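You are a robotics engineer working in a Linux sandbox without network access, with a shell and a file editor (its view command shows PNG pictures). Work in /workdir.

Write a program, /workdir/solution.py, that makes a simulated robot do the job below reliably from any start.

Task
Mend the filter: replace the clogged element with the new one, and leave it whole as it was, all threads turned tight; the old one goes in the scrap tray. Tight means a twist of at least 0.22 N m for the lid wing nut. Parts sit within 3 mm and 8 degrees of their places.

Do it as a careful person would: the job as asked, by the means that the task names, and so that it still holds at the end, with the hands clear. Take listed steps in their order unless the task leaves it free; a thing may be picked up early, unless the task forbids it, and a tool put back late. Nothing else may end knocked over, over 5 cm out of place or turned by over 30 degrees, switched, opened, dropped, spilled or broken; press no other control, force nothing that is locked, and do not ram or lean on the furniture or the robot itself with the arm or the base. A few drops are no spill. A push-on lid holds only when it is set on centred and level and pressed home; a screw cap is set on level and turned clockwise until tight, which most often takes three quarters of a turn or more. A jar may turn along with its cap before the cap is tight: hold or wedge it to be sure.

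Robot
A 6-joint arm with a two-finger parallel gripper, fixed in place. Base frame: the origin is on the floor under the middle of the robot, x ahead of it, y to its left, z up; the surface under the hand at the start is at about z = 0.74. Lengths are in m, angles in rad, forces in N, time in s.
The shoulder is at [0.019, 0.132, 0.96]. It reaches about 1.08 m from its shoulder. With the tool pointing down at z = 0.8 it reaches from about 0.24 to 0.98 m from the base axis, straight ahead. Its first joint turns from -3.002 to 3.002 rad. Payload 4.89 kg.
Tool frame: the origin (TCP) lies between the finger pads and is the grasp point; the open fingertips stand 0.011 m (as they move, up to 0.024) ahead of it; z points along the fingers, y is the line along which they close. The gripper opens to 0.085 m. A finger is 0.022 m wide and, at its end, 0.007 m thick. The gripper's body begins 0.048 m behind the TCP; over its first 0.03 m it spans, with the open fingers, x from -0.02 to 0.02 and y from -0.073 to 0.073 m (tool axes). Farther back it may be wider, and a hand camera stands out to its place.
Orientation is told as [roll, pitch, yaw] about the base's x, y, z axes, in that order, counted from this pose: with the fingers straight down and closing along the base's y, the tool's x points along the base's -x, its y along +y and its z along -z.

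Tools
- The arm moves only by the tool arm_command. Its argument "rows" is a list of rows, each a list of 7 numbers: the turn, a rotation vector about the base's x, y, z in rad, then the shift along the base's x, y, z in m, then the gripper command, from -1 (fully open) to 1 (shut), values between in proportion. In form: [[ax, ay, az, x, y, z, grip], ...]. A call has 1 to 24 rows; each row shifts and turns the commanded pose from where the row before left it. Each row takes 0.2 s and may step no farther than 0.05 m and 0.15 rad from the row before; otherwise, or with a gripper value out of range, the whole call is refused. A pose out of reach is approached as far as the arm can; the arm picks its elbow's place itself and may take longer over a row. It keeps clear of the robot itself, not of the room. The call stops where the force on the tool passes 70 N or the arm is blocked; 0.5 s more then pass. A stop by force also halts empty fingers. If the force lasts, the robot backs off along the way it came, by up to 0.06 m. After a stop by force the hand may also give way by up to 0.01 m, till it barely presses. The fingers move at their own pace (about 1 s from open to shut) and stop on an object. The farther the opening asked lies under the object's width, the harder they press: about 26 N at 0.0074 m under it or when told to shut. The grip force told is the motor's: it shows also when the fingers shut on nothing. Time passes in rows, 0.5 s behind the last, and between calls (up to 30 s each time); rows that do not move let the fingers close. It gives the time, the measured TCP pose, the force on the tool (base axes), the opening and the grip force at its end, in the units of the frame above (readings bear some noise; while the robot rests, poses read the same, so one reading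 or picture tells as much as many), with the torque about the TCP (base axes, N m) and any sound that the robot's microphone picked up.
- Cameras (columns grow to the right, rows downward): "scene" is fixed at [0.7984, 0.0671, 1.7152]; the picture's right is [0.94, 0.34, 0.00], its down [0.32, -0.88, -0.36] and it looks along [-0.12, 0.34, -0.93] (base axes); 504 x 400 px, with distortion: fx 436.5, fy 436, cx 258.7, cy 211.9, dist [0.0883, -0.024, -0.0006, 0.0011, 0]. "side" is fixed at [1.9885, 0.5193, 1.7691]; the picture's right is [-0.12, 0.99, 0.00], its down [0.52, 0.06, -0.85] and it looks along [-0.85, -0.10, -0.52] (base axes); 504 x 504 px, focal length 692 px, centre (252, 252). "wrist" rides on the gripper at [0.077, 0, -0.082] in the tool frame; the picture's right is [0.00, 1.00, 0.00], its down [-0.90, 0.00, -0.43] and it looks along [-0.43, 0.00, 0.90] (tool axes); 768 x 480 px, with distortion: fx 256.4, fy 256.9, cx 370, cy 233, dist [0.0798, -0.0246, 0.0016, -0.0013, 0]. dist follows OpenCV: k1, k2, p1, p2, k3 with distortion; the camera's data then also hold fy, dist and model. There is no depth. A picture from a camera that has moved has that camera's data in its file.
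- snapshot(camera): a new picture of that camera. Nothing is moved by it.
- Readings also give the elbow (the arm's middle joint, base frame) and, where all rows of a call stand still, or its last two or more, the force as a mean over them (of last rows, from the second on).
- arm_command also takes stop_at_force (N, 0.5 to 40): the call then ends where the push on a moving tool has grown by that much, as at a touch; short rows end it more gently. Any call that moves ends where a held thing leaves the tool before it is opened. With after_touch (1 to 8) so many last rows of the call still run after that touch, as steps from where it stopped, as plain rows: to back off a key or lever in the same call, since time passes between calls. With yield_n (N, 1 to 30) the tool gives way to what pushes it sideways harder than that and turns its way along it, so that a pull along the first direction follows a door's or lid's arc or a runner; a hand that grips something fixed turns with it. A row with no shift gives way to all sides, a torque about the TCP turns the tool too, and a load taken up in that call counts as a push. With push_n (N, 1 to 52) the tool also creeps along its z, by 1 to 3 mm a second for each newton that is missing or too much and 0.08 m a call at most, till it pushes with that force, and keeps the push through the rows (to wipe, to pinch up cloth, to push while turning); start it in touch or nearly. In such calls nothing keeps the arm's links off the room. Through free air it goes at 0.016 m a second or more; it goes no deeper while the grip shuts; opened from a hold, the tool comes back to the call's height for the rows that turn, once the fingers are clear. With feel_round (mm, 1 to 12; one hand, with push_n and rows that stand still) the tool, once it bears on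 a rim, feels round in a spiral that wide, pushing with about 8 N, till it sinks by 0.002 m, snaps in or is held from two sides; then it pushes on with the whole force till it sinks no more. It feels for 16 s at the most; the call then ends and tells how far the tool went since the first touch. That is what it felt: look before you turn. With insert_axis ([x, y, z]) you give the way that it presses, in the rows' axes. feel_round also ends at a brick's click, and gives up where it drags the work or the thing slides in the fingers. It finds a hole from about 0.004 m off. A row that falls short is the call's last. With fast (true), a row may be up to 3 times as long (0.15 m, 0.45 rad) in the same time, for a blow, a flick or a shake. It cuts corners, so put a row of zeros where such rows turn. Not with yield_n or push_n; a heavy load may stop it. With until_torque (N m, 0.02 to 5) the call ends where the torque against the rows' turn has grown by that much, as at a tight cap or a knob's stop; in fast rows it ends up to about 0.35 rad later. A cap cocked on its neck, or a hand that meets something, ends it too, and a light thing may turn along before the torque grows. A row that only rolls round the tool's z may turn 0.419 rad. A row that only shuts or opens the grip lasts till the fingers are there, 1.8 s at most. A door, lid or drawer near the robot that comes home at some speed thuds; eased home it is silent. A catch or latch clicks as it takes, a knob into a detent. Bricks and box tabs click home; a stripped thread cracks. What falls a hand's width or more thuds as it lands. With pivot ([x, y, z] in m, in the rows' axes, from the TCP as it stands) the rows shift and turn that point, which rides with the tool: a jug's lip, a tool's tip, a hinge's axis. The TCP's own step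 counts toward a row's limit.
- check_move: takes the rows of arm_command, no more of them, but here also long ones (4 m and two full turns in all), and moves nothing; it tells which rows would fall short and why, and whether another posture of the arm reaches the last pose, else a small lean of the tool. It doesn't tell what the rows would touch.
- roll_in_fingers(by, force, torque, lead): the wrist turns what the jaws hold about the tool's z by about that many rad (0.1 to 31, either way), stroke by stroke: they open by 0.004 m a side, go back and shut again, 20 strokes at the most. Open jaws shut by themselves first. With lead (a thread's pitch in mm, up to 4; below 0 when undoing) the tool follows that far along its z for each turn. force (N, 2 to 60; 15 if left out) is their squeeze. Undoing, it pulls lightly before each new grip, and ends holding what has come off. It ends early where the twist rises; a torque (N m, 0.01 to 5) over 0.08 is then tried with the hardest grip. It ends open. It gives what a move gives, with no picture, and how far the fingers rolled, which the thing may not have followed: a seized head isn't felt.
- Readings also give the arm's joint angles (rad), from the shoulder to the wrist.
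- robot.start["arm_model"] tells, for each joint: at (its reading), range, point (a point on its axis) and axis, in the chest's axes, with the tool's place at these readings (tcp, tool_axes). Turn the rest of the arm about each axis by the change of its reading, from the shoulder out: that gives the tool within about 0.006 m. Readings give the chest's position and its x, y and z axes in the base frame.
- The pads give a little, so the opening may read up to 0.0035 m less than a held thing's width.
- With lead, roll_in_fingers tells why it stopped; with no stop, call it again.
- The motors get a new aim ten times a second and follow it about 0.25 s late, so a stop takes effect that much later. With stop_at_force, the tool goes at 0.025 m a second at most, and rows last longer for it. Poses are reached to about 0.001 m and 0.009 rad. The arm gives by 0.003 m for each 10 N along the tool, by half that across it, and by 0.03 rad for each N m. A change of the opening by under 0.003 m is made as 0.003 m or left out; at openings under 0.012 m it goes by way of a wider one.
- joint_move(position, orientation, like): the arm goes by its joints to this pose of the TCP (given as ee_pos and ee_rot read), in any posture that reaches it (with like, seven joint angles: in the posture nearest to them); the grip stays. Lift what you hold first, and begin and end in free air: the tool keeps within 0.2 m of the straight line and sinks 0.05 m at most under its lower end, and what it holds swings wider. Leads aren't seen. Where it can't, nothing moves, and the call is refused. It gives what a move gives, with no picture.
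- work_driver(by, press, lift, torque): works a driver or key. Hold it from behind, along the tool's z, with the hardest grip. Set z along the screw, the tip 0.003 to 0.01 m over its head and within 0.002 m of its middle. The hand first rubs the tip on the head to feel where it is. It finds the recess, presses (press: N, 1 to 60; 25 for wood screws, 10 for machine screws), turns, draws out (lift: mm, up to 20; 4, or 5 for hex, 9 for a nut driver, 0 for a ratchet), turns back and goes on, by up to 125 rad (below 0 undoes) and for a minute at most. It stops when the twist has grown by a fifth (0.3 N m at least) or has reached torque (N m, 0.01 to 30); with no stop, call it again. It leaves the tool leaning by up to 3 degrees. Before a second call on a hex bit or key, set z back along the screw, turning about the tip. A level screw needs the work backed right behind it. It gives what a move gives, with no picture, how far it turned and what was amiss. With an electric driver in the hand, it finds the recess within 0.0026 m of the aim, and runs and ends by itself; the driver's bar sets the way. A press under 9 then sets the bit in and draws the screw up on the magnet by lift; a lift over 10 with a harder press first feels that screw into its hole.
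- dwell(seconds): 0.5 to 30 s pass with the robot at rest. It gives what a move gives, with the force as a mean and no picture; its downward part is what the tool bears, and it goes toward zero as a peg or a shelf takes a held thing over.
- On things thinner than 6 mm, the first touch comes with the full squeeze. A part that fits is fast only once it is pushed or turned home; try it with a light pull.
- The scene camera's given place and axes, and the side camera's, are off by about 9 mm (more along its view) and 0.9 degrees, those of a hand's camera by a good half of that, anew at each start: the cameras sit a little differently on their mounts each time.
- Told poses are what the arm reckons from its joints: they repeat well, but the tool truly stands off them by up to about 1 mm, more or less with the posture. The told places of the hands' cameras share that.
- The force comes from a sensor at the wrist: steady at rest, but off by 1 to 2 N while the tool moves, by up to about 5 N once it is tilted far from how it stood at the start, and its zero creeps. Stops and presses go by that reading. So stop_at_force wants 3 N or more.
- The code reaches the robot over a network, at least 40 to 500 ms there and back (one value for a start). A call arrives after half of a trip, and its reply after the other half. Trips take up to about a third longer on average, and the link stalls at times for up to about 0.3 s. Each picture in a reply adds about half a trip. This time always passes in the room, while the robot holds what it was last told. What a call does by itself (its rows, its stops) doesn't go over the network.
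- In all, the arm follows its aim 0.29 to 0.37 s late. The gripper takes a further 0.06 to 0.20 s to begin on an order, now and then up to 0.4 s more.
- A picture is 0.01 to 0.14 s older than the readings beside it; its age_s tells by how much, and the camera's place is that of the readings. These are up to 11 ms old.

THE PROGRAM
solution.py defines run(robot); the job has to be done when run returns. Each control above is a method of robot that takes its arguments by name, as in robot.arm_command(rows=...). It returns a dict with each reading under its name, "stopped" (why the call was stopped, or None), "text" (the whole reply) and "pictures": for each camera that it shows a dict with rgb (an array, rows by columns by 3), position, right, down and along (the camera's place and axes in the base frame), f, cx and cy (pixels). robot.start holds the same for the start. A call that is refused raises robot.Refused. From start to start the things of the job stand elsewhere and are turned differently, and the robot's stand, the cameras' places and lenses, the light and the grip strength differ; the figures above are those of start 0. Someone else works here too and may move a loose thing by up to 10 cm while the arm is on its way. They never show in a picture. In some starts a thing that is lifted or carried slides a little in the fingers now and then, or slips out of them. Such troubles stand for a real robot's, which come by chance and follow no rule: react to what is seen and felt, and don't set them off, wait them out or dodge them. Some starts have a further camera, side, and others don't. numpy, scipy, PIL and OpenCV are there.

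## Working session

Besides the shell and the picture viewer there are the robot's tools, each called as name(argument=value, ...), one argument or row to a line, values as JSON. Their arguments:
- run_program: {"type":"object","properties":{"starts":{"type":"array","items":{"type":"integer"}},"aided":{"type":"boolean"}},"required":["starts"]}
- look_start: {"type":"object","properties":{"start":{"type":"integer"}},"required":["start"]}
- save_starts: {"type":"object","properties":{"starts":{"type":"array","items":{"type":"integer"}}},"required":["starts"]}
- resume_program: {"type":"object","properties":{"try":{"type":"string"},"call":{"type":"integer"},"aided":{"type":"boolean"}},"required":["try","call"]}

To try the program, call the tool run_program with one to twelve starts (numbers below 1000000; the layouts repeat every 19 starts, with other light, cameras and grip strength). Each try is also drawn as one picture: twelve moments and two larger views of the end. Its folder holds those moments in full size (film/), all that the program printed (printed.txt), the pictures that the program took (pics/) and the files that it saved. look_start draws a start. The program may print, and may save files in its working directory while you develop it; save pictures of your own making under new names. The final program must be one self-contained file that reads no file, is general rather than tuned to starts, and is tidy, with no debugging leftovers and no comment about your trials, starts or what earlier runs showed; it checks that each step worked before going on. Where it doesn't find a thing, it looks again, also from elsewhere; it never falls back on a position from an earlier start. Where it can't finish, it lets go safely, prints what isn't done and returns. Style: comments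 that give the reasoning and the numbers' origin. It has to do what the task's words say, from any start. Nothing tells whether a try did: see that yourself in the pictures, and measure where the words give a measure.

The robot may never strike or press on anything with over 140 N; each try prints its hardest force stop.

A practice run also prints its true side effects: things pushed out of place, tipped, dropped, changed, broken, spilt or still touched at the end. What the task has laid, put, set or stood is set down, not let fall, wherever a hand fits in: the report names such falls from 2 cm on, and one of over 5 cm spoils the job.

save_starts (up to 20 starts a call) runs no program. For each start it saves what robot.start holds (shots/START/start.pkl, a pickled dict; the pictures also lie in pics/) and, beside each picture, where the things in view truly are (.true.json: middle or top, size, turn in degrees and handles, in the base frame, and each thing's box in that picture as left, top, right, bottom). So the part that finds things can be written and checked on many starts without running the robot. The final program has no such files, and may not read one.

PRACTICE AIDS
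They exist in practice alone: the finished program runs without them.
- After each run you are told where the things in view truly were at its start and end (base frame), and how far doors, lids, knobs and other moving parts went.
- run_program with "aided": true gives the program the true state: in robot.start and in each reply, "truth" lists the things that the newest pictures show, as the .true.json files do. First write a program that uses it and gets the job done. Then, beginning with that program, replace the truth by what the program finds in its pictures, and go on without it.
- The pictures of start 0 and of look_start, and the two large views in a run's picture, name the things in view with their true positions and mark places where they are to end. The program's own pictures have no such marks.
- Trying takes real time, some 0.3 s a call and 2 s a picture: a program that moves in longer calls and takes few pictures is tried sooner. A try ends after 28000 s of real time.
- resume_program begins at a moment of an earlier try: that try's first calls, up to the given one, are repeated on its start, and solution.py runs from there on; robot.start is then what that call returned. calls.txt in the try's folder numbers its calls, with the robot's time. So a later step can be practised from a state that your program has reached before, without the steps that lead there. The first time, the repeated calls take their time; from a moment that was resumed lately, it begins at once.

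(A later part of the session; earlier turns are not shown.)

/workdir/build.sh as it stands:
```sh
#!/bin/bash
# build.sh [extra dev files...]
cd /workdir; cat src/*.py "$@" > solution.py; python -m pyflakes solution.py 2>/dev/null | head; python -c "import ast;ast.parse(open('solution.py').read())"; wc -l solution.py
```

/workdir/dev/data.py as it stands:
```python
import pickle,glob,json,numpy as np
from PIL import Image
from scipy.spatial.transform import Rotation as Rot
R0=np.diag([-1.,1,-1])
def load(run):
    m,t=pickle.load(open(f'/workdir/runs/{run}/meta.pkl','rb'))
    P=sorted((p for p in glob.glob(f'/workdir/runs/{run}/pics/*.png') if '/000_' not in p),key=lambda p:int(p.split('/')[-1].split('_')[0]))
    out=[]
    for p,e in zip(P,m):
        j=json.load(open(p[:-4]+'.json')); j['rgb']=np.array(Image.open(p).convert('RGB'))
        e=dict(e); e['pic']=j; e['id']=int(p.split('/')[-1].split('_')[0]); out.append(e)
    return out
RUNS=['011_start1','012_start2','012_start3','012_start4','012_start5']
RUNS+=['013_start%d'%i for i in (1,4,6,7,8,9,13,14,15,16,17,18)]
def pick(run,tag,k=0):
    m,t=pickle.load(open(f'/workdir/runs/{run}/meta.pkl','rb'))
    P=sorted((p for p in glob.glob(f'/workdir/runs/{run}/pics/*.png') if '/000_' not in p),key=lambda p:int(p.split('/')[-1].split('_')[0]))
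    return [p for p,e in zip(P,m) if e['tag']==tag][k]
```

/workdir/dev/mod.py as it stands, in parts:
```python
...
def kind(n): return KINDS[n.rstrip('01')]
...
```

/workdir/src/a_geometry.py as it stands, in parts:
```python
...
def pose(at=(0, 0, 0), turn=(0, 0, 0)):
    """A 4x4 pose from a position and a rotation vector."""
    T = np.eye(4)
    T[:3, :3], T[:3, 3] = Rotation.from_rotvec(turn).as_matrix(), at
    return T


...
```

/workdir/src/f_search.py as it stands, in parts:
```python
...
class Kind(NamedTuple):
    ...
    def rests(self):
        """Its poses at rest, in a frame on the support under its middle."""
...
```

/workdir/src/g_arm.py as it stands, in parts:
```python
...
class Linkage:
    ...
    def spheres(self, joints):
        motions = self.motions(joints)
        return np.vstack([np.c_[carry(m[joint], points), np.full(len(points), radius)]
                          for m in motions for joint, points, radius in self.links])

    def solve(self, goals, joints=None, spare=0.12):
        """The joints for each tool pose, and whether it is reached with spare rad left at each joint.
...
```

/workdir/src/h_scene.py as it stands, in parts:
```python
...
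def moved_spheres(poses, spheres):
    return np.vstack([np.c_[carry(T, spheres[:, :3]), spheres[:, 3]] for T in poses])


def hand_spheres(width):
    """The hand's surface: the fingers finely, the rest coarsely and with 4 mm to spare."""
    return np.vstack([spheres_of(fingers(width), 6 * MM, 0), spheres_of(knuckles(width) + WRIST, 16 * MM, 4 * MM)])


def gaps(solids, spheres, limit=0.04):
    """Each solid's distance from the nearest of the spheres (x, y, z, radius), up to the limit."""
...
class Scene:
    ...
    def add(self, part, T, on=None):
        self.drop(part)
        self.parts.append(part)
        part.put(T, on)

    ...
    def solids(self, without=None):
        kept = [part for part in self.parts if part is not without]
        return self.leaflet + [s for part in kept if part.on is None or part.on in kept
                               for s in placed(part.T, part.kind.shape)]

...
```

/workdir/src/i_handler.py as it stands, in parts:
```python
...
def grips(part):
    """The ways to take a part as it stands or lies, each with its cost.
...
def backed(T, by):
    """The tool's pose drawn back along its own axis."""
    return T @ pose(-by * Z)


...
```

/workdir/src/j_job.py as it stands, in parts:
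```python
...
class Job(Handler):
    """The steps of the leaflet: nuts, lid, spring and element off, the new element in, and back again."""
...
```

```bash
cd /workdir && cat src/j_job.py dev/tail.py dev/mod.py dev/t30.py dev/t31.py
```

```text
# ----------------------------------------------------------------------------- the job

class Job(Handler):
    """The steps of the leaflet: nuts, lid, spring and element off, the new element in, and back again."""
    # Views as (height over the bench, turn, pitch). The high ones clear anything on the bench. The
    # turns and pitches differ widely, because only that tells the camera's place on the hand.
    HIGH_VIEWS = (0.36, 0, 0), (0.34, -1.2, 0.4), (0.36, -2.4, 0), (0.34, -1.2, -0.3), (0.34, 0.4, 0.4), \
        (0.36, 1.5, 0), (0.34, 2.4, 0.3)
    LOW_VIEWS = (0.21, 2.4, 0), (0.21, 1.1, 0.3), (0.21, -0.5, 0)
    THREAD = 4.5 * MM       # from where a nut's thread takes down to the lid
    HALF_TURN = 0.5 * MM    # the thread's pitch is 1 mm
    PASSING = 50 * MM       # the opening at which the pads pass round the wings
    TIGHT = 0.4

    def __init__(self, robot):
        super().__init__(robot)
        self.housing, self.lid, self.spring, self.old, self.new, self.tray = (
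            Part(KINDS[name]) for name in ('housing', 'lid', 'spring', 'old', 'new', 'tray'))
        self.nuts = [Part(KINDS['nut']) for _ in STUDS]

    # ------------------------------------------------------------------------- the first look round

    def survey(self):
        arm, scene = self.arm, self.scene
        views = [arm.view(picture) for name, picture in arm.robot.start['pictures'].items() if name != 'side']
        found = search(KINDS['closed'], views, [], arm.T[:3, 3], 0.6, scene.z)
        centres = [T[:3, 3] for T, _, _ in found[:2]] + [arm.T[:3, 3]]
        centres += [0.65 * np.array([np.cos(a), np.sin(a), 0]) for a in (0, 0.7, -0.7)]
        for centre in centres:
            views = [self.look_from(centre, *view) for view in self.HIGH_VIEWS]
            cloud = self.calibrate(views)
            found = search(KINDS['closed'], views, [], centre, 0.5, scene.z)
            if found and found[0][1] + found[0][2] > 0.95:
                break
        else:
            raise Unfinished('the filter is nowhere to be seen')
        T = found[0][0]
        if length((T[:3, 3] - centre)[:2]) > 0.1:
            views += [self.look_from(T[:3, 3], *view) for view in self.HIGH_VIEWS]
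            cloud = self.calibrate(views)
        scene.leaflet = find_leaflet(cloud, T[:3, 3], scene.z)
        scene.add(self.housing, T)
        for part, seat in ((self.old, ELEMENT_SEAT), (self.spring, ELEMENT_SEAT @ SPRING_SEAT), (self.lid, LID_SEAT),
                           *zip(self.nuts, STUDS)):
            scene.add(part, T @ seat, self.housing)
        views += [self.look_from(T[:3, 3], *view) for view in self.LOW_VIEWS]
        self.calibrate(views)
        T, _ = fit_edges(KINDS['closed'].shape, T, views, [], (5 * MM, 5 * MM, 5 * MM, 0.001, 0.001, 0.1))
        # The fit's height scatters by 0.5 mm, so a smaller difference from the told one means nothing.
        scene.z += (T[2, 3] - scene.z) * (abs(T[2, 3] - scene.z) > 1.5 * MM)
        self.housing.put(pose((*T[:2, 3], scene.z), heading(T[:3, 0]) * Z))
        self.bench = Bench(views, T[:3, 3], scene.z)
        for nut in self.nuts:
            if not scene.track(nut, views[-3:], np.arange(0, PI, PI / 12)):
                raise Unfinished('a wing nut is not on its stud')
        for part in (self.tray, self.new):
            guesses = scene.candidates(part, views, [(T[:3, 3], 0.45, scene.z)])
            scene.add(part, guesses[0] if guesses else self.housing.T)
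            if not guesses:
                self.find(part)

    def calibrate(self, views):
        self.arm.mount, cloud = calibrate(views)
        for view in views:
            view.mount = self.arm.mount
        return cloud

    def places(self, part, centre):
        """Besides the bench: the tray's floor, the housing's plate, and the top of the lid or element."""
        housing, tray, z = self.housing.T[:3, 3], self.tray.T[:3, 3], self.scene.z
        more = [(tray, 0.09, z + 4 * MM), (housing, 0.08, z + 8 * MM)] if part.kind.side else []
        if part.kind.height < 0.03:
            more += [(housing, 0.04, z + (138 if self.lid.on is self.housing else 120) * MM)]
        return super().places(part, centre) + [place for place in more if length((place[0] - centre)[:2]) < 0.2]

    def seats(self, part):
        taken = [other.local[:3, 3] for other in self.scene.parts if other.on is self.housing]
        if part in self.nuts:
            seats = [shifted(stud, self.THREAD * Z) for stud in STUDS]
        else:
            seats = {self.lid: [LID_SEAT], self.spring: [ELEMENT_SEAT @ SPRING_SEAT],
                     self.old: [ELEMENT_SEAT], self.new: [ELEMENT_SEAT]}.get(part, [])
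        return [(self.housing.T @ seat, self.housing) for seat in seats
                if all(length(seat[:3, 3] - other) > 8 * MM for other in taken)]

    def reserved(self):
        return placed(self.tray.T @ TRAY_FLOOR, self.old.kind.shape) if self.old.on else []

    # ------------------------------------------------------------------------- the wing nuts

    def unscrew(self, nut):
        """Undoes a nut by half turns, after each of which its wings stand as they did, and takes it off."""
        arm = self.arm
        self.reach(nut, wrist=1.6)      # undoing turns the last joint down, so begin high in its range
        seat = self.housing.T @ min(STUDS, key=lambda stud: length((stud - nut.local)[:3, 3]))
        start, seated = arm.T[2, 3], nut.T[2, 3] < seat[2, 3] + 2 * MM
        for stroke in range(20):
            free = arm.lift_force
            self.squeeze(nut)
            # A tight nut turns 0.3 rad in the pads before they bear on its wings.
            turn = PI + 0.3 * (stroke == 0)
            arm.roll(min(turn, arm.joints[5] + 2.9))
            if stroke >= 6 or not seated:
                # Drawn up by 3 mm, a nut that is still on its thread pulls back with about 5 N.
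                arm.rise(3 * MM)
                if arm.lift_force > free - 2.5:
                    break
                arm.rise(-3 * MM)
            arm.grip(self.PASSING)
            arm.roll(-turn)
            arm.rise_to(start + seated * min((stroke + 1) * self.HALF_TURN, self.THREAD))
        else:
            raise Unfinished('a wing nut does not come off')
        nut.put(arm.T @ inverse(self.grip.tool))
        self.take(nut)
        if arm.ease(backed(arm.T, 0.012), 6, creep=1):
            raise Unfinished('a wing nut does not come off')
        arm.go(backed(arm.T, 0.02), GUARDED)

    def screw_on(self, nut, stud):
        """Sets a nut on its stud and runs it down by half turns until it meets the lid."""
        arm = self.arm
        self.fetch(nut)
        self.insert(self.housing, shifted(stud, self.THREAD * Z), wrist=-2.5)
        # From here on the stud holds the nut, and the hand turns about the stud's axis.
        seat, axis = self.housing.T @ stud, nut.T[:2, 3]
        self.scene.add(nut, shifted(seat, self.THREAD * Z), self.housing)
        self.held = None
        arm.grip(self.grip.opening)
        start = seat[2, 3] + self.THREAD + self.grip.tool[2, 3]
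        arm.go(tool_pose((*axis, start), lean_and_yaw(arm.T)[1]))
        for stroke in range(14):
            self.squeeze(nut)
            arm.rise(-1 * MM * (stroke < 2))    # some 2 N, so that the thread takes
            if arm.roll(-PI, 0.2, until_torque=0.15) or arm.twist > 0.15:
                break
            arm.grip(self.PASSING)
            arm.roll(PI)
            arm.rise_to(start - min((stroke + 1) * self.HALF_TURN, self.THREAD))
        else:
            raise Setback('a wing nut did not take its thread')
        if stroke < 4:
            raise Setback('a wing nut stuck on its way down')
        self.tighten(nut, seat)

    def tighten(self, nut, seat):
        """Turns the gripped nut on in small steps until it is tight, and lets go of it."""
        arm = self.arm
        while arm.twist < self.TIGHT:
            if arm.joints[5] > 2.9:
                raise Setback('the wrist ran out of travel before the wing nut was tight')
            arm.roll(-0.08)
        # The wings trail the hand by 0.4 rad under this twist.
        T = arm.T @ inverse(self.grip.tool)
        self.scene.add(nut, turned(seat, Z * (heading(T[:3, 0]) + 0.4 - heading(seat[:3, 0]))), self.housing)
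        arm.grip(self.grip.opening)
        arm.go(backed(arm.T, 0.07), GUARDED)
        self.confirm(nut, [self.look()])

    # ------------------------------------------------------------------------- the steps

    def take_off(self, part):
        if part in self.nuts and part.on:
            self.unscrew(part)
        else:
            self.pick(part)
        self.park()

    def scrap(self):
        self.fetch(self.old)
        for _ in range(4):
            _, T = self.choose_spin(self.tray.T @ TRAY_FLOOR, np.arange(0, 2 * PI, PI / 12), self.scene.solids(),
                                    np.zeros((0, 4)))
            if T is None:
                raise Unfinished('the hand has no room over the scrap tray')
            self.travel([self.over(T, self.HOVER)])
            if self.confirm(self.tray, [self.look()]) and self.set_down(T):
                break
        if self.held or abs(carry(inverse(self.tray.T), self.old.middle)[:2]).max() > 0.05:
            raise Setback('the clogged element is not in the scrap tray')

    def fit(self, part, guide, seat):
        self.fetch(part)
        self.let_go(self.insert(guide, seat), self.housing)
        if part.on is not self.housing:
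            raise Setback(f'the {part.kind.name} did not stay in its seat')

    def fit_lid(self):
        """The lid hides the spring, and one that slipped may have knocked it off: so look first."""
        if self.lid.on:
            self.take_off(self.lid)
        if self.spring.on:
            self.confirm(self.spring, [self.look_from(self.housing.middle, 0.2, 0)])
        if not self.spring.on:
            self.fit(self.spring, self.new, SPRING_SEAT)
        self.fit(self.lid, self.housing, LID_SEAT)

    def fit_nut(self, nut, stud):
        if nut.on:
            self.take_off(nut)
        self.screw_on(nut, stud)

    def steps(self):
        first, second = self.nuts
        return [('finding the parts', self.survey),
                ('taking off the first wing nut', lambda: self.take_off(first)),
                ('taking off the second wing nut', lambda: self.take_off(second)),
                ('taking off the lid', lambda: self.take_off(self.lid)),
                ('taking off the spring', lambda: self.take_off(self.spring)),
                ('putting the clogged element in the scrap tray', self.scrap),
                ('fitting the new element', lambda: self.fit(self.new, self.housing, ELEMENT_SEAT)),
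                ('fitting the spring', lambda: self.fit(self.spring, self.new, SPRING_SEAT)),
                ('fitting the lid', self.fit_lid),
                ('tightening the first wing nut', lambda: self.fit_nut(first, STUDS[0])),
                ('tightening the second wing nut', lambda: self.fit_nut(second, STUDS[1]))]

    def withdraw(self):
        """Draws the hand back until it, and what it holds, is clear of everything."""
        arm = self.arm
        if self.held and not arm.held_width:
            self.held.put(self.held.T)
            self.lost, self.held = self.held, None
        if self.grip and not self.held:
            arm.grip(self.grip.opening)
        spheres = np.vstack([hand_spheres(arm.width), self.load_spheres()])
        for by in np.arange(0.03, 0.17, 0.01):
            if gaps(self.scene.solids(), moved_spheres([backed(arm.T, by)], spheres)).min() > self.ROOM:
                break
        arm.go(backed(arm.T, by), GUARDED)

    def recover(self):
        """After a setback: a part still held is stood on the bench, one that was lost is found again."""
        self.withdraw()
        if self.held:
            self.park()
        for part in (self.housing, self.tray, self.lid, self.old, self.new, self.spring, *self.nuts):
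            if self.bench and part not in self.scene.parts:
                self.find(part)

    def attempt(self, step):
        setback = None
        for _ in range(6):
            try:
                if setback:
                    self.recover()
                return step()
            except Setback as reason:
                setback = reason
        raise Unfinished(setback)

    def leave(self):
        """Ends with nothing in the hand, and the hand well above the work."""
        try:
            self.withdraw()
            if self.held:
                self.park()
            self.arm.opening = 0.085
            self.look_from(self.arm.T[:3, 3], 0.3, 0)
        except (Setback, Unfinished) as reason:
            print(f'The hand could not be cleared: {reason}.')


def run(robot):
    job = Job(robot)
    steps = job.steps()
    try:
        while steps:
            job.attempt(steps[0][1])
            steps.pop(0)
        print('The filter is mended.')
    except (Unfinished, robot.Refused) as reason:
        print(f'Stopped, because {reason}. Not done: {"; ".join(name for name, _ in steps)}.')
    job.leave()


# ============================================================================= development logging
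import functools, pickle, time, traceback
np.set_printoptions(precision=1, suppress=True, linewidth=250)
class DEV:
    log = None; n = 0; depth = 0; truth = []; job = None; t = 0; meta = []; last = {}
def say(*a):
    print('%3d %4.0f' % (DEV.n, DEV.t), ' ' * DEV.depth, *a, file=DEV.log, flush=True)
TRUE_NAMES = {'housing': 'filter housing', 'lid': 'filter lid', 'wing nut': 'lid wing nut', 'spring': 'filter spring', 'scrap tray': 'scrap tray', 'new element': 'new element', 'clogged element': 'clogged element'}
def versus(part, T=None):
    T = part.T if T is None else T
    m = part.kind.middle(T)
    L = [t for t in DEV.truth if t['name'] == TRUE_NAMES[part.kind.name]]
    if not L: return ''
    t = min(L, key=lambda t: length(t['centre'] - m)); c = np.array(t['centre'])
    if part.kind.name == 'housing': c = c - carry(pose(turn=np.radians(t['yaw']) * Z), [0, .0028, 0])
    return 'err %s yaw %.1f tilt %s' % ((m - c) * 1000, np.degrees(wrap(heading(T[:3, 0]) - np.radians(t['yaw']), PI)) if part.kind.period else 0, t['tilt'])
class Spy:
    def __init__(s, robot):
        s.r = robot; s.Refused = robot.Refused; s.start = robot.start; DEV.truth = robot.start.get('truth') or []
    def arm_command(s, **k):
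        r = s.r.arm_command(**k); DEV.n += 1; DEV.t = r['time']; DEV.last = r
        rows = np.array(k['rows']); opt = {a: b for a, b in k.items() if a != 'rows'}
        extra = [x[:150] for x in r['text'].split('\n') if x.split(':')[0] not in ('time','ee_pos','ee_rot','contact_force','moment','width','grasp_force','joint angles','elbow','chest position','chest axes',"joints allow a turn about the tool's z of",'mean force') and 'as much as' not in x]
        say('  .', len(rows), 'd', rows[:, 3:6].sum(0) * 1000, 'r %.2f' % rows[:, 2].sum(), opt or '', '->', np.array(r['ee_pos']) * 1000, 'w %.1f' % (r['width'] * 1000), 'F', np.array(r['contact_force']), 'Mz %.2f q6 %.2f' % (r['moment'][2], r['joint angles'][6]), *extra)
        return r
    def snapshot(s, **k):
        r = s.r.snapshot(**k); DEV.n += 1; DEV.truth = r.get('truth') or []
        l = DEV.last or s.start
        DEV.meta.append(dict(n=DEV.n, cam=k['camera'], truth=DEV.truth, stack=[f.name for f in traceback.extract_stack()], held=DEV.job.held and (DEV.job.held.kind.name, DEV.job.held.local.copy()), **{a: l[a] for a in ('ee_pos', 'ee_rot', 'width')}))
        return r
def traced(cls, name):
    f = getattr(cls, name)
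    @functools.wraps(f)
    def g(self, *a, **k):
        say('>', name, *[x.kind.name for x in a if isinstance(x, Part)]); DEV.depth += 1; t = time.process_time()
        try: r = f(self, *a, **k)
        except (Setback, Unfinished) as e:
            if not hasattr(e, 'told'): e.told = 1; say('!!', type(e).__name__, e)
            raise
        finally: DEV.depth -= 1
        if name == 'choose_grip' and r[1]: say('= cost %.2f' % r[0], 'opening %.0f' % (r[1].opening * 1000), 'working', r[1].working, 'cpu %.1f' % (time.process_time() - t))
        if name == 'choose_spot': say('= spot', carry(inverse(self.housing.T), r[:3, 3]) * 1000, 'cpu %.1f' % (time.process_time() - t))
        if name in ('take', 'let_go', 'survey', 'find'): 
            pickle.dump({k: v for k, v in vars(self).items() if k != 'arm'} | {'mount': self.arm.mount}, open('/dev/null', 'wb')) if 0 else None
        return r
    setattr(cls, name, g)
for _n in 'find reach pick fetch park set_down insert let_go choose_spot'.split(): traced(Handler, _n)
for _n in 'survey unscrew screw_on tighten take_off scrap fit fit_lid recover withdraw leave'.split(): traced(Job, _n)
_fit = fit_edges
def fit_edges(shape, T, views, others, slack, axes=np.eye(3), reach=6):
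    r = _fit(shape, T, views, others, slack, axes, reach); DEV.fit = r; return r
_colour = Scene.colour
def colour(self, part, T, view):
    DEV.colour = _colour(self, part, T, view); 
    if traceback.extract_stack()[-2].name == 'reach': say('colour at grip %.2f' % DEV.colour)
    return DEV.colour
Scene.colour = colour
_track = Scene.track
def track(self, part, views, spins=None):
    b = part.T; DEV.colour = 0; r = _track(self, part, views, spins)
    say('track' if r else 'TRACK FAILED', part.kind.name, len(views), 'pic', len(DEV.meta), 's %.2f c %.2f' % (DEV.fit[1], DEV.colour), 'moved', (DEV.fit[0] - b)[:3, 3] * 1000, '%.1f' % np.degrees(turn_between(b, DEV.fit[0])[2]), versus(part)); return r
Scene.track = track
_cands = Scene.candidates
def candidates(self, part, views, places):
    t = time.process_time(); r = _cands(self, part, views, places)
    say('candidates', part.kind.name, [(T[:3, 3] * 1000, upright(T), versus(part, T)) for T in r[:3]], 'cpu %.1f' % (time.process_time() - t)); return r
Scene.candidates = candidates
_look = Handler.look
def look(self):
    b = self.held and self.held.T; v = _look(self)
    if self.held:
        T, s = DEV.fit; R = self.arm.T[:3, :3]; k = self.held.kind
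        say('inhand', k.name, 'pic', len(DEV.meta), 's %.2f' % s, (k.middle(T) - k.middle(b)) @ R * 1000, np.degrees(turn_between(b, T) @ R), 'working' if self.grip.working else 'NOT WORKING', versus(self.held))
    return v
Handler.look = look
_grip = Handler.choose_grip
def choose_grip(self, part, wrist=None):
    t = time.process_time(); r = _grip(self, part, wrist)
    if part in self.scene.parts and r[1]: say('grip cost %.2f' % r[0], 'opening %.0f' % (r[1].opening * 1000), 'lean %.0f' % np.degrees(length(lean_and_yaw(part.T @ r[1].tool)[0])), 'cpu %.1f' % (time.process_time() - t))
    return r
Handler.choose_grip = choose_grip
def state_of(job):
    names = dict(housing=job.housing, lid=job.lid, spring=job.spring, old=job.old, new=job.new, tray=job.tray, nut0=job.nuts[0], nut1=job.nuts[1])
    return dict(n=DEV.n, z=job.scene.z, mount=job.arm.mount, leaflet=[tuple(s) for s in job.scene.leaflet], parts={k: (p.T, p.on is job.housing) for k, p in names.items()}, opening=job.arm.opening)
_attempt = Job.attempt
def attempt(self, step):
    r = _attempt(self, step); DEV.states.append(state_of(self)); say('STEP DONE', len(DEV.states))
    if len(DEV.states) == 1: pickle.dump(({k: (v.astype(np.float32) if k != 'z' else v) for k, v in vars(self.bench).items()}, DEV.start['arm_model'], {k: DEV.start[k] for k in ('chest position', 'chest axes')}), open('bench.pkl', 'wb'))
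    return r
Job.attempt = attempt
_init = Job.__init__
def init(self, robot): _init(self, robot); DEV.job = self
Job.__init__ = init
_run = run
def run(robot):
    DEV.log = open('log.txt', 'w'); DEV.n = DEV.depth = 0; DEV.meta = []; DEV.states = []; DEV.start = robot.start; DEV.last = {}
    try: _run(Spy(robot))
    except Exception:
        say(traceback.format_exc()); print(traceback.format_exc()[-600:])
    finally: pickle.dump((DEV.meta, DEV.states), open('meta.pkl', 'wb'))
import glob,sys,os
sys.path.insert(0,'/workdir/dev')
for f in sorted(glob.glob('/workdir/src/*.py')): exec(compile(open(f).read(),f,'exec'))
from data import load,RUNS,pick,pickle
np.set_printoptions(precision=2,suppress=True,linewidth=200)
def tool_of(e):
    T=np.eye(4); T[:3,:3]=Rotation.from_euler('xyz',e['ee_rot']).as_matrix()@np.diag([-1.,1,-1]); T[:3,3]=e['ee_pos']; return T
def views_of(run):
    D=load(run); f=f'/workdir/dev/cal_{run}.pkl'
    D=[e for e in D if e['cam']=='wrist']
    for e in D: e['tool']=tool_of(e); e['v']=View(e['pic'],None,placed(e['tool'],fingers(e['width'])+knuckles(e['width'])))
    if not os.path.exists(f): pickle.dump(calibrate([e['v'] for e in D if e['tag']=='survey']),open(f,'wb'))
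    M,cloud=pickle.load(open(f,'rb'))
    for e in D: e['v'].mount=M; e['cloud']=cloud
    return D
def tpose(t):
    z=t['foot_top_z'][0]; y=np.radians(t['yaw']); c=np.array(t['centre'])
    T=pose([c[0],c[1],z],[0,0,y])
    if t['name']=='filter housing': T=T@pose([0,-0.003,0])
    return T
def get(e,name): return [t for t in e['truth'] if t['name']==name]
def overlay(v,solids,box=None,k=3,occl=(),allp=False):
    im=cv2.resize(v.rgb,None,fx=k,fy=k,interpolation=cv2.INTER_CUBIC)
    for s in solids:
        if not(s.sharp or allp): continue
        P,_=edges(s,0.0015,v.eye); d,_=cast(list(solids)+list(occl),v.eye,unit(P-v.eye))
        for u in v.project(P[d>length(P-v.eye)-0.001]): cv2.circle(im,tuple(int(round(x)) for x in (u+0.5)*k-0.5),0 if k<3 else 1,(255,0,255),-1)
    if box is not None: im=im[int(max(box[1],0)*k):int(box[3]*k),int(max(box[0],0)*k):int(box[2]*k)]
    return im
def sheet(ims,f='/workdir/c.png',W=1700):
    rows=[[]]
    for im in ims:
        if sum(i.shape[1] for i in rows[-1])+im.shape[1]>W and rows[-1]: rows.append([])
        rows[-1].append(im)
    o=np.zeros((sum(max(i.shape[0] for i in r) for r in rows),max(sum(i.shape[1] for i in r) for r in rows),3),np.uint8); y=0
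    for r in rows:
        x=0
        for i in r: o[y:y+i.shape[0],x:x+i.shape[1]]=i; x+=i.shape[1]
        y+=max(i.shape[0] for i in r)
    cv2.imwrite(f,o[...,::-1])
def around(v,p,r):
    u=v.project(np.array(p)); return [u[0]-r,u[1]-r,u[0]+r,u[1]+r]
NAMES={'filter housing':'housing','filter lid':'lid','lid wing nut':'nut','filter spring':'spring','scrap tray':'tray','new element':'new','clogged element':'old'}
def world(D,k):
    """truth parts at snapshot k (carrying forward unseen ones)"""
    W={}
    for e in D[:k+1]:
        nuts=get(e,'lid wing nut')
        for t in e['truth']:
            n=NAMES.get(t['name'])
            if n and n!='nut': W[n]=t
        if len(nuts)==2: W['nut0'],W['nut1']=nuts
        elif nuts:
            c=min(('nut0','nut1'),key=lambda q:length(np.subtract(W[q]['centre'],nuts[0]['centre'])) if q in W else 0.05); W[c]=nuts[0]
    return W
def kind(n): return KINDS[n.rstrip('01')]
def solids_of(W,skip=()): return [s for n,t in W.items() if n not in skip and t['tilt']<20 for s in placed(tpose(t),kind(n).shape)]
from mod import *
import time
class Fake:
    def __init__(s,n): s.start=pickle.load(open(f'/workdir/shots/{n}/start.pkl','rb'))
    def arm_command(s,rows,**k):
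        a=s.arm; T=a.T; q=a.joints
        for r in rows:
            assert length(r[:3])<0.15 and length(r[3:6])<0.05,r
            T=shifted(turned(T,r[:3]),r[3:6]); (q,),(ok,)=a.linkage.solve([T],q[None],0.0); assert ok
        j=np.zeros(7); j[a.linkage.real]=q
        return dict(ee_pos=T[:3,3],ee_rot=Rotation.from_matrix((T@DOWN)[:3,:3]).as_euler('xyz'),width=a.opening,stopped=None,**{'joint angles':j})
for run in sys.argv[1:]:
    n=int(run.split('start')[1]); D=views_of(run); W=world(D,10); r=Fake(n); j=Job(r); r.arm=j.arm
    sv=[e['v'] for e in D if e['tag']=='survey']; H=tpose(W['housing']); sc=j.scene
    sc.leaflet=find_leaflet(D[0]['cloud'],H[:3,3],0.74); j.bench=Bench(sv,H[:3,3],0.74)
    sc.add(j.housing,H); sc.add(j.tray,tpose(W['tray'])); sc.add(j.new,tpose(W['new']))
    for p,seat in((j.old,ELEMENT_SEAT),(j.spring,ELEMENT_SEAT@SPRING_SEAT),(j.lid,LID_SEAT),*zip(j.nuts,STUDS)): sc.add(p,H@seat,j.housing)
    print(run,'housing r %.2f new r %.2f'%(length(H[:2,3]),length(j.new.T[:2,3])))
    j.look=lambda:None
    t=time.time()
    for v in j.HIGH_VIEWS+j.LOW_VIEWS:
        j.look_from(H[:3,3],*v); d=(j.arm.T-H)[:3,3]
        if length(d[:2])>0.001 or abs(d[2]-v[0])>0.001: print('  view',v,d)
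    print('  views %.1fs'%(time.time()-t))
    def pickup(p):
        t=time.time(); c,g=j.choose_grip(p); t1=time.time()
        if g is None: print('  no grip',p.kind.name); return
        j.grip=g; j.arm.opening=g.opening
        j.travel([backed(p.T@g.tool,j.clear_of(p)+0.05)]); j.arm.go(p.T@g.tool); t2=time.time()
        print('  %-16s cost %.2f open %.0f lean %.0f'%(p.kind.name,c,g.opening*1000,np.degrees(length(lean_and_yaw(j.arm.T)[0]))),'q',j.arm.joints,'%.1f+%.1fs'%(t1-t,t2-t1),end=' ')
        j.arm.opening=g.width; j.arm.send([STILL]); s=p.on; j.take(p); j.arm.go(backed(j.arm.T,p.kind.draw+0.02 if s else 0.04)); return True
    def down(p,T=None):
        t=time.time(); T=j.choose_spot(j.reserved()) if T is None else T; t1=time.time(); legs=j.route(j.over(T,j.HOVER)); j.travel([j.over(T,j.HOVER)]); j.arm.go(j.over(T,0))
        print('spot',carry(inverse(H),T[:3,3])[:2],'carry z %.3f'%legs[1][0][2,3],'q',j.arm.joints[[1,2,5]],'%.1f+%.1fs'%(t1-t,time.time()-t1))
        sc.add(p,T); j.held=None; j.arm.held_width=0; j.arm.opening=j.grip.opening; j.arm.go(backed(j.arm.T,j.clear_of(p)+0.04))
    for p in(*j.nuts,j.lid,j.spring): pickup(p); down(p)
    pickup(j.old); down(j.old,j.choose_spin(j.tray.T@TRAY_FLOOR,np.arange(0,7,.26),sc.solids(),np.zeros((0,4)))[1])
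    pickup(j.new); down(j.new)
    for p in(j.nuts[0],j.spring,j.new):
        sc.add(p,pose((*p.T[:2,3],0.74))@p.kind.rests()[-5])
        if pickup(p): down(p)
import sys
sys.argv=['x','012_start5']
try: exec(open('t30.py').read())
except Exception as e:
    print(e)
    T=j.choose_spot(j.reserved()); print(carry(inverse(H),T[:3,3])); goal=j.over(T,j.HOVER); arm=j.arm
    (q,),(ok,)=arm.linkage.solve([goal]); print(q,ok,arm.joints)
    sp=np.vstack([hand_spheres(0.068),j.load_spheres()]); S=sc.solids()
    for z in(0.94,1.0,1.1):
        A,B=(shifted(t,Z*(z-t[2,3])) for t in(arm.T,goal))
        for P,a,b in((line(A,B,0.015,(q-arm.joints)@(1,0,0,0,0,-1)),arm.joints,q),(line(arm.T,A,.015),arm.joints,arm.joints),(line(B,goal,.015),q,q),([goal],q,q),([arm.T],arm.joints,arm.joints)):
            J,f=arm.linkage.solve(P,np.linspace(a,b,len(P)),0.03)
            print(z,f.all(),gaps(S,moved_spheres(P,sp)).min(),gaps(S,arm.linkage.spheres(J)).min())
```

```bash
cd /workdir/dev && cat > t32.py <<'EOF'
from mod import *
class Fake:
    def __init__(s,n): s.start=pickle.load(open(f'/workdir/shots/{n}/start.pkl','rb'))
j=Job(Fake(6)); sc=j.scene
for p in (j.nuts[0],j.spring,j.new):
    sc.parts=[]
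    sc.add(p,pose((0.6,0.2,0.74))@p.kind.rests()[-5])
    print(p.kind.name,p.T)
    for c,g in grips(p):
        T=p.T@g.tool
        sw=moved_spheres([T],hand_spheres(g.opening))
        (q,),(ok,)=j.arm.linkage.solve([T])
        ls=j.arm.linkage.spheres(q[None])
        print('%.2f'%c,T[:3,3],T[:3,2],'x',T[:3,0],'low %.4f'%((sw[:,2]-sw[:,3]).min()-0.74),'gap',gaps(sc.solids(),sw)*1000,ok,q,'link low %.3f'%((ls[:,2]-ls[:,3]).min()-0.74))
EOF
python t32.py
```

```text
wing nut [[ 0.26  0.   -0.97  0.61]
 [-0.97  0.   -0.26  0.2 ]
 [ 0.    1.    0.    0.75]
 [ 0.    0.    0.    1.  ]]
2.58 [0.59 0.2  0.77] [ 0.45  0.12 -0.88] x [-0.85 -0.23 -0.47] low 0.0042 gap [21.73 25.24 14.5  14.5  10.   10.   40.  ] True [ 0.08  0.6   2.28  3.36  1.49 -0.16] link low 0.096
3.18 [0.59 0.2  0.77] [ 0.45  0.12 -0.88] x [-0.85 -0.23 -0.47] low 0.0024 gap [16.07 19.66  9.    9.    4.5   4.5  40.  ] True [ 0.08  0.6   2.28  3.36  1.49 -0.16] link low 0.096
spring [[ 0.26  0.   -0.97  0.61]
 [-0.97  0.   -0.26  0.2 ]
 [ 0.    1.    0.    0.75]
 [ 0.    0.    0.    1.  ]]
2.58 [0.58 0.2  0.77] [ 0.45  0.12 -0.88] x [-0.85 -0.23 -0.47] low 0.0036 gap [10.12 12.18 40.  ] True [ 0.08  0.59  2.29  3.36  1.48 -0.16] link low 0.098
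3.18 [0.58 0.2  0.77] [ 0.45  0.12 -0.88] x [-0.85 -0.23 -0.47] low 0.0024 gap [ 4.6   6.87 40.  ] True [ 0.08  0.59  2.29  3.36  1.48 -0.16] link low 0.098
new element [[ 0.26  0.   -0.97  0.65]
 [-0.97  0.   -0.26  0.21]
 [ 0.    1.    0.    0.76]
 [ 0.    0.    0.    1.  ]]
2.58 [0.55 0.19 0.77] [ 0.45  0.12 -0.88] x [-0.85 -0.23 -0.47] low 0.0141 gap [10.05 28.39 10.45 40.   40.  ] True [ 0.06  0.54  2.39  3.41  1.48 -0.18] link low 0.104
3.18 [0.55 0.19 0.77] [ 0.45  0.12 -0.88] x [-0.85 -0.23 -0.47] low 0.0121 gap [ 4.55 22.85  5.03 40.   40.  ] True [ 0.06  0.54  2.39  3.41  1.48 -0.18] link low 0.104
```

```bash
cd /workdir/dev && cat > t33.py <<'EOF'
import sys
sys.argv=['x','013_start6']
exec(open('t30.py').read())
for p in(j.nuts[0],j.spring,j.new):
    print(p.kind.name,p.T[:3,3],p in sc.parts)
    for c,g in grips(p):
        Ts=[backed(p.T@g.tool,b) for b in(0,.02,.05)]
        sw=moved_spheres(Ts,hand_spheres(g.opening))
        q,ok=j.arm.linkage.solve(Ts)
        ls=j.arm.linkage.spheres(q)
        print('%.2f'%c,Ts[0][:3,2],'low %.4f'%((sw[:,2]-sw[:,3]).min()-0.74),'gap',gaps(sc.solids(),sw).min()*1000,gaps(sc.solids(),ls).min()*1000,ok,q[0],'link low %.3f'%((ls[:,2]-ls[:,3]).min()-0.74))
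EOF
python t33.py
```

```text
013_start6 housing r 0.66 new r 0.73
  views 0.7s
  wing nut         cost 0.31 open 37 lean 0 q [ 0.32  0.5   1.58  2.08  1.57 -0.46] 0.0+0.1s spot [ 0.14 -0.03] carry z 0.937 q [0.85 1.36 0.73] 0.6+0.1s
  wing nut         cost 0.32 open 37 lean 0 q [ 0.23  0.26  1.92  2.19  1.57 -0.56] 0.0+0.1s spot [-0.14  0.  ] carry z 0.937 q [0.39 2.25 0.13] 0.2+0.1s
  lid              cost 0.40 open 85 lean 0 q [ 0.28  0.43  1.8   2.23  1.57 -0.51] 0.0+0.1s spot [ 0.17 -0.14] carry z 0.937 q [ 0.99  1.08 -0.95] 0.0+0.2s
  spring           cost 0.68 open 41 lean 0 q [ 0.28  0.4   1.78  2.18  1.57 -0.51] 0.3+0.1s spot [0.13 0.04] carry z 0.929 q [0.8  1.47 1.99] 0.2+0.2s
  clogged element  cost 0.51 open 69 lean 0 q [0.28 0.43 1.8  2.23 1.57 0.02] 0.2+0.1s spot [-0.16 -0.14] carry z 1.012 q [ 0.28  2.05 -0.07] 0.0+0.2s
  new element      cost 0.20 open 69 lean 0 q [ 0.17  0.6   1.56  2.16  1.57 -0.07] 0.2+0.1s spot [-0.01 -0.16] carry z 0.907 q [ 0.54  1.65 -0.2 ] 0.0+0.1s
  no grip wing nut
  no grip spring
  no grip new element
wing nut [0.72 0.37 0.75] True
2.58 [ 0.45  0.12 -0.88] low 0.0042 gap -20.778348003115923 -40.199919603956275 [ True  True  True] [0.36 0.8  1.75 3.03 1.61 0.08] link low 0.096
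3.18 [ 0.45  0.12 -0.88] low 0.0024 gap -20.778348003115923 -40.199919603956275 [ True  True  True] [0.36 0.8  1.75 3.03 1.61 0.08] link low 0.096
spring [0.65 0.41 0.75] True
2.58 [ 0.45  0.12 -0.88] low 0.0036 gap -9.033214775830842 -4.739291133497144 [ True  True  True] [0.46 0.75 1.84 3.08 1.66 0.17] link low 0.098
3.18 [ 0.45  0.12 -0.88] low 0.0024 gap -9.033214775830842 -4.739291133497144 [ True  True  True] [0.46 0.75 1.84 3.08 1.66 0.17] link low 0.098
new element [0.74 0.19 0.76] True
2.58 [ 0.45  0.12 -0.88] low 0.0141 gap -6.052097700597743 4.666507106716275 [ True  True  True] [-0.01  0.61  2.18  3.26  1.44 -0.24] link low 0.104
3.18 [ 0.45  0.12 -0.88] low 0.0121 gap -6.537718876670169 4.666507106716275 [ True  True  True] [-0.01  0.61  2.18  3.26  1.44 -0.24] link low 0.104
```

```bash
cd /workdir && ./build.sh dev/tail.py
```

```text
1682 solution.py
```

run_program(
  starts=[1,6],
  aided=true,
)

```text
start 1: the program ran to its end; ended at 945 s after 510 calls; force stops 0; side effects: none; picture: runs/014_start1/film.png
truly, at the start (base frame, m): new element middle [0.728, 0.33, 0.796], turned 78.0 degrees; filter lid middle [0.553, 0.256, 0.869], turned 45.0 degrees; lid wing nut middle [0.512, 0.215, 0.886], turned 45.0 degrees; lid wing nut middle [0.594, 0.297, 0.886], turned 45.0 degrees; scrap top [0.539, 0.044, 0.744], turned 45.0 degrees; scrap tray middle [0.539, 0.044, 0.757], turned 45.0 degrees; filter housing middle [0.551, 0.258, 0.815], turned 45.0 degrees
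truly, at the end (base frame, m): new element middle [0.553, 0.256, 0.808], turned 81.0 degrees; filter lid middle [0.553, 0.255, 0.869], turned 45.0 degrees; lid wing nut middle [0.511, 0.215, 0.886], turned -137.0 degrees; lid wing nut middle [0.593, 0.296, 0.886], turned -134.0 degrees; clogged element middle [0.539, 0.042, 0.8], turned 18.0 degrees; scrap top [0.539, 0.044, 0.744], turned 45.0 degrees; filter housing middle [0.55, 0.258, 0.815], turned 45.0 degrees; return filter leaflet middle [0.364, 0.406, 0.873], turned 41.0 degrees; scrap tray middle [0.539, 0.044, 0.757], turned 45.0 degrees
The filter is mended.

start 6: the program ran to its end; ended at 852 s after 441 calls; force stops 0; side effects: none; picture: runs/014_start6/film.png
truly, at the start (base frame, m): new element middle [0.691, 0.247, 0.796], turned 44.0 degrees; filter lid middle [0.588, 0.291, 0.869], turned 45.0 degrees; lid wing nut middle [0.547, 0.25, 0.886], turned 45.0 degrees; lid wing nut middle [0.629, 0.332, 0.886], turned 45.0 degrees; scrap top [0.574, 0.079, 0.744], turned 45.0 degrees; filter housing middle [0.586, 0.293, 0.815], turned 45.0 degrees; scrap tray middle [0.574, 0.079, 0.757], turned 45.0 degrees; return filter leaflet middle [0.509, 0.489, 0.873], turned 51.0 degrees
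truly, at the end (base frame, m): new element middle [0.589, 0.292, 0.808], turned 64.0 degrees; filter lid middle [0.588, 0.292, 0.869], turned 45.0 degrees; lid wing nut middle [0.548, 0.251, 0.886], turned -131.0 degrees; lid wing nut middle [0.63, 0.333, 0.886], turned -137.0 degrees; clogged element middle [0.575, 0.079, 0.8], turned 19.0 degrees; scrap top [0.574, 0.079, 0.744], turned 45.0 degrees; filter housing middle [0.587, 0.294, 0.815], turned 45.0 degrees; return filter leaflet middle [0.509, 0.489, 0.873], turned 51.0 degrees; scrap tray middle [0.574, 0.079, 0.757], turned 45.0 degrees
The filter is mended.
```

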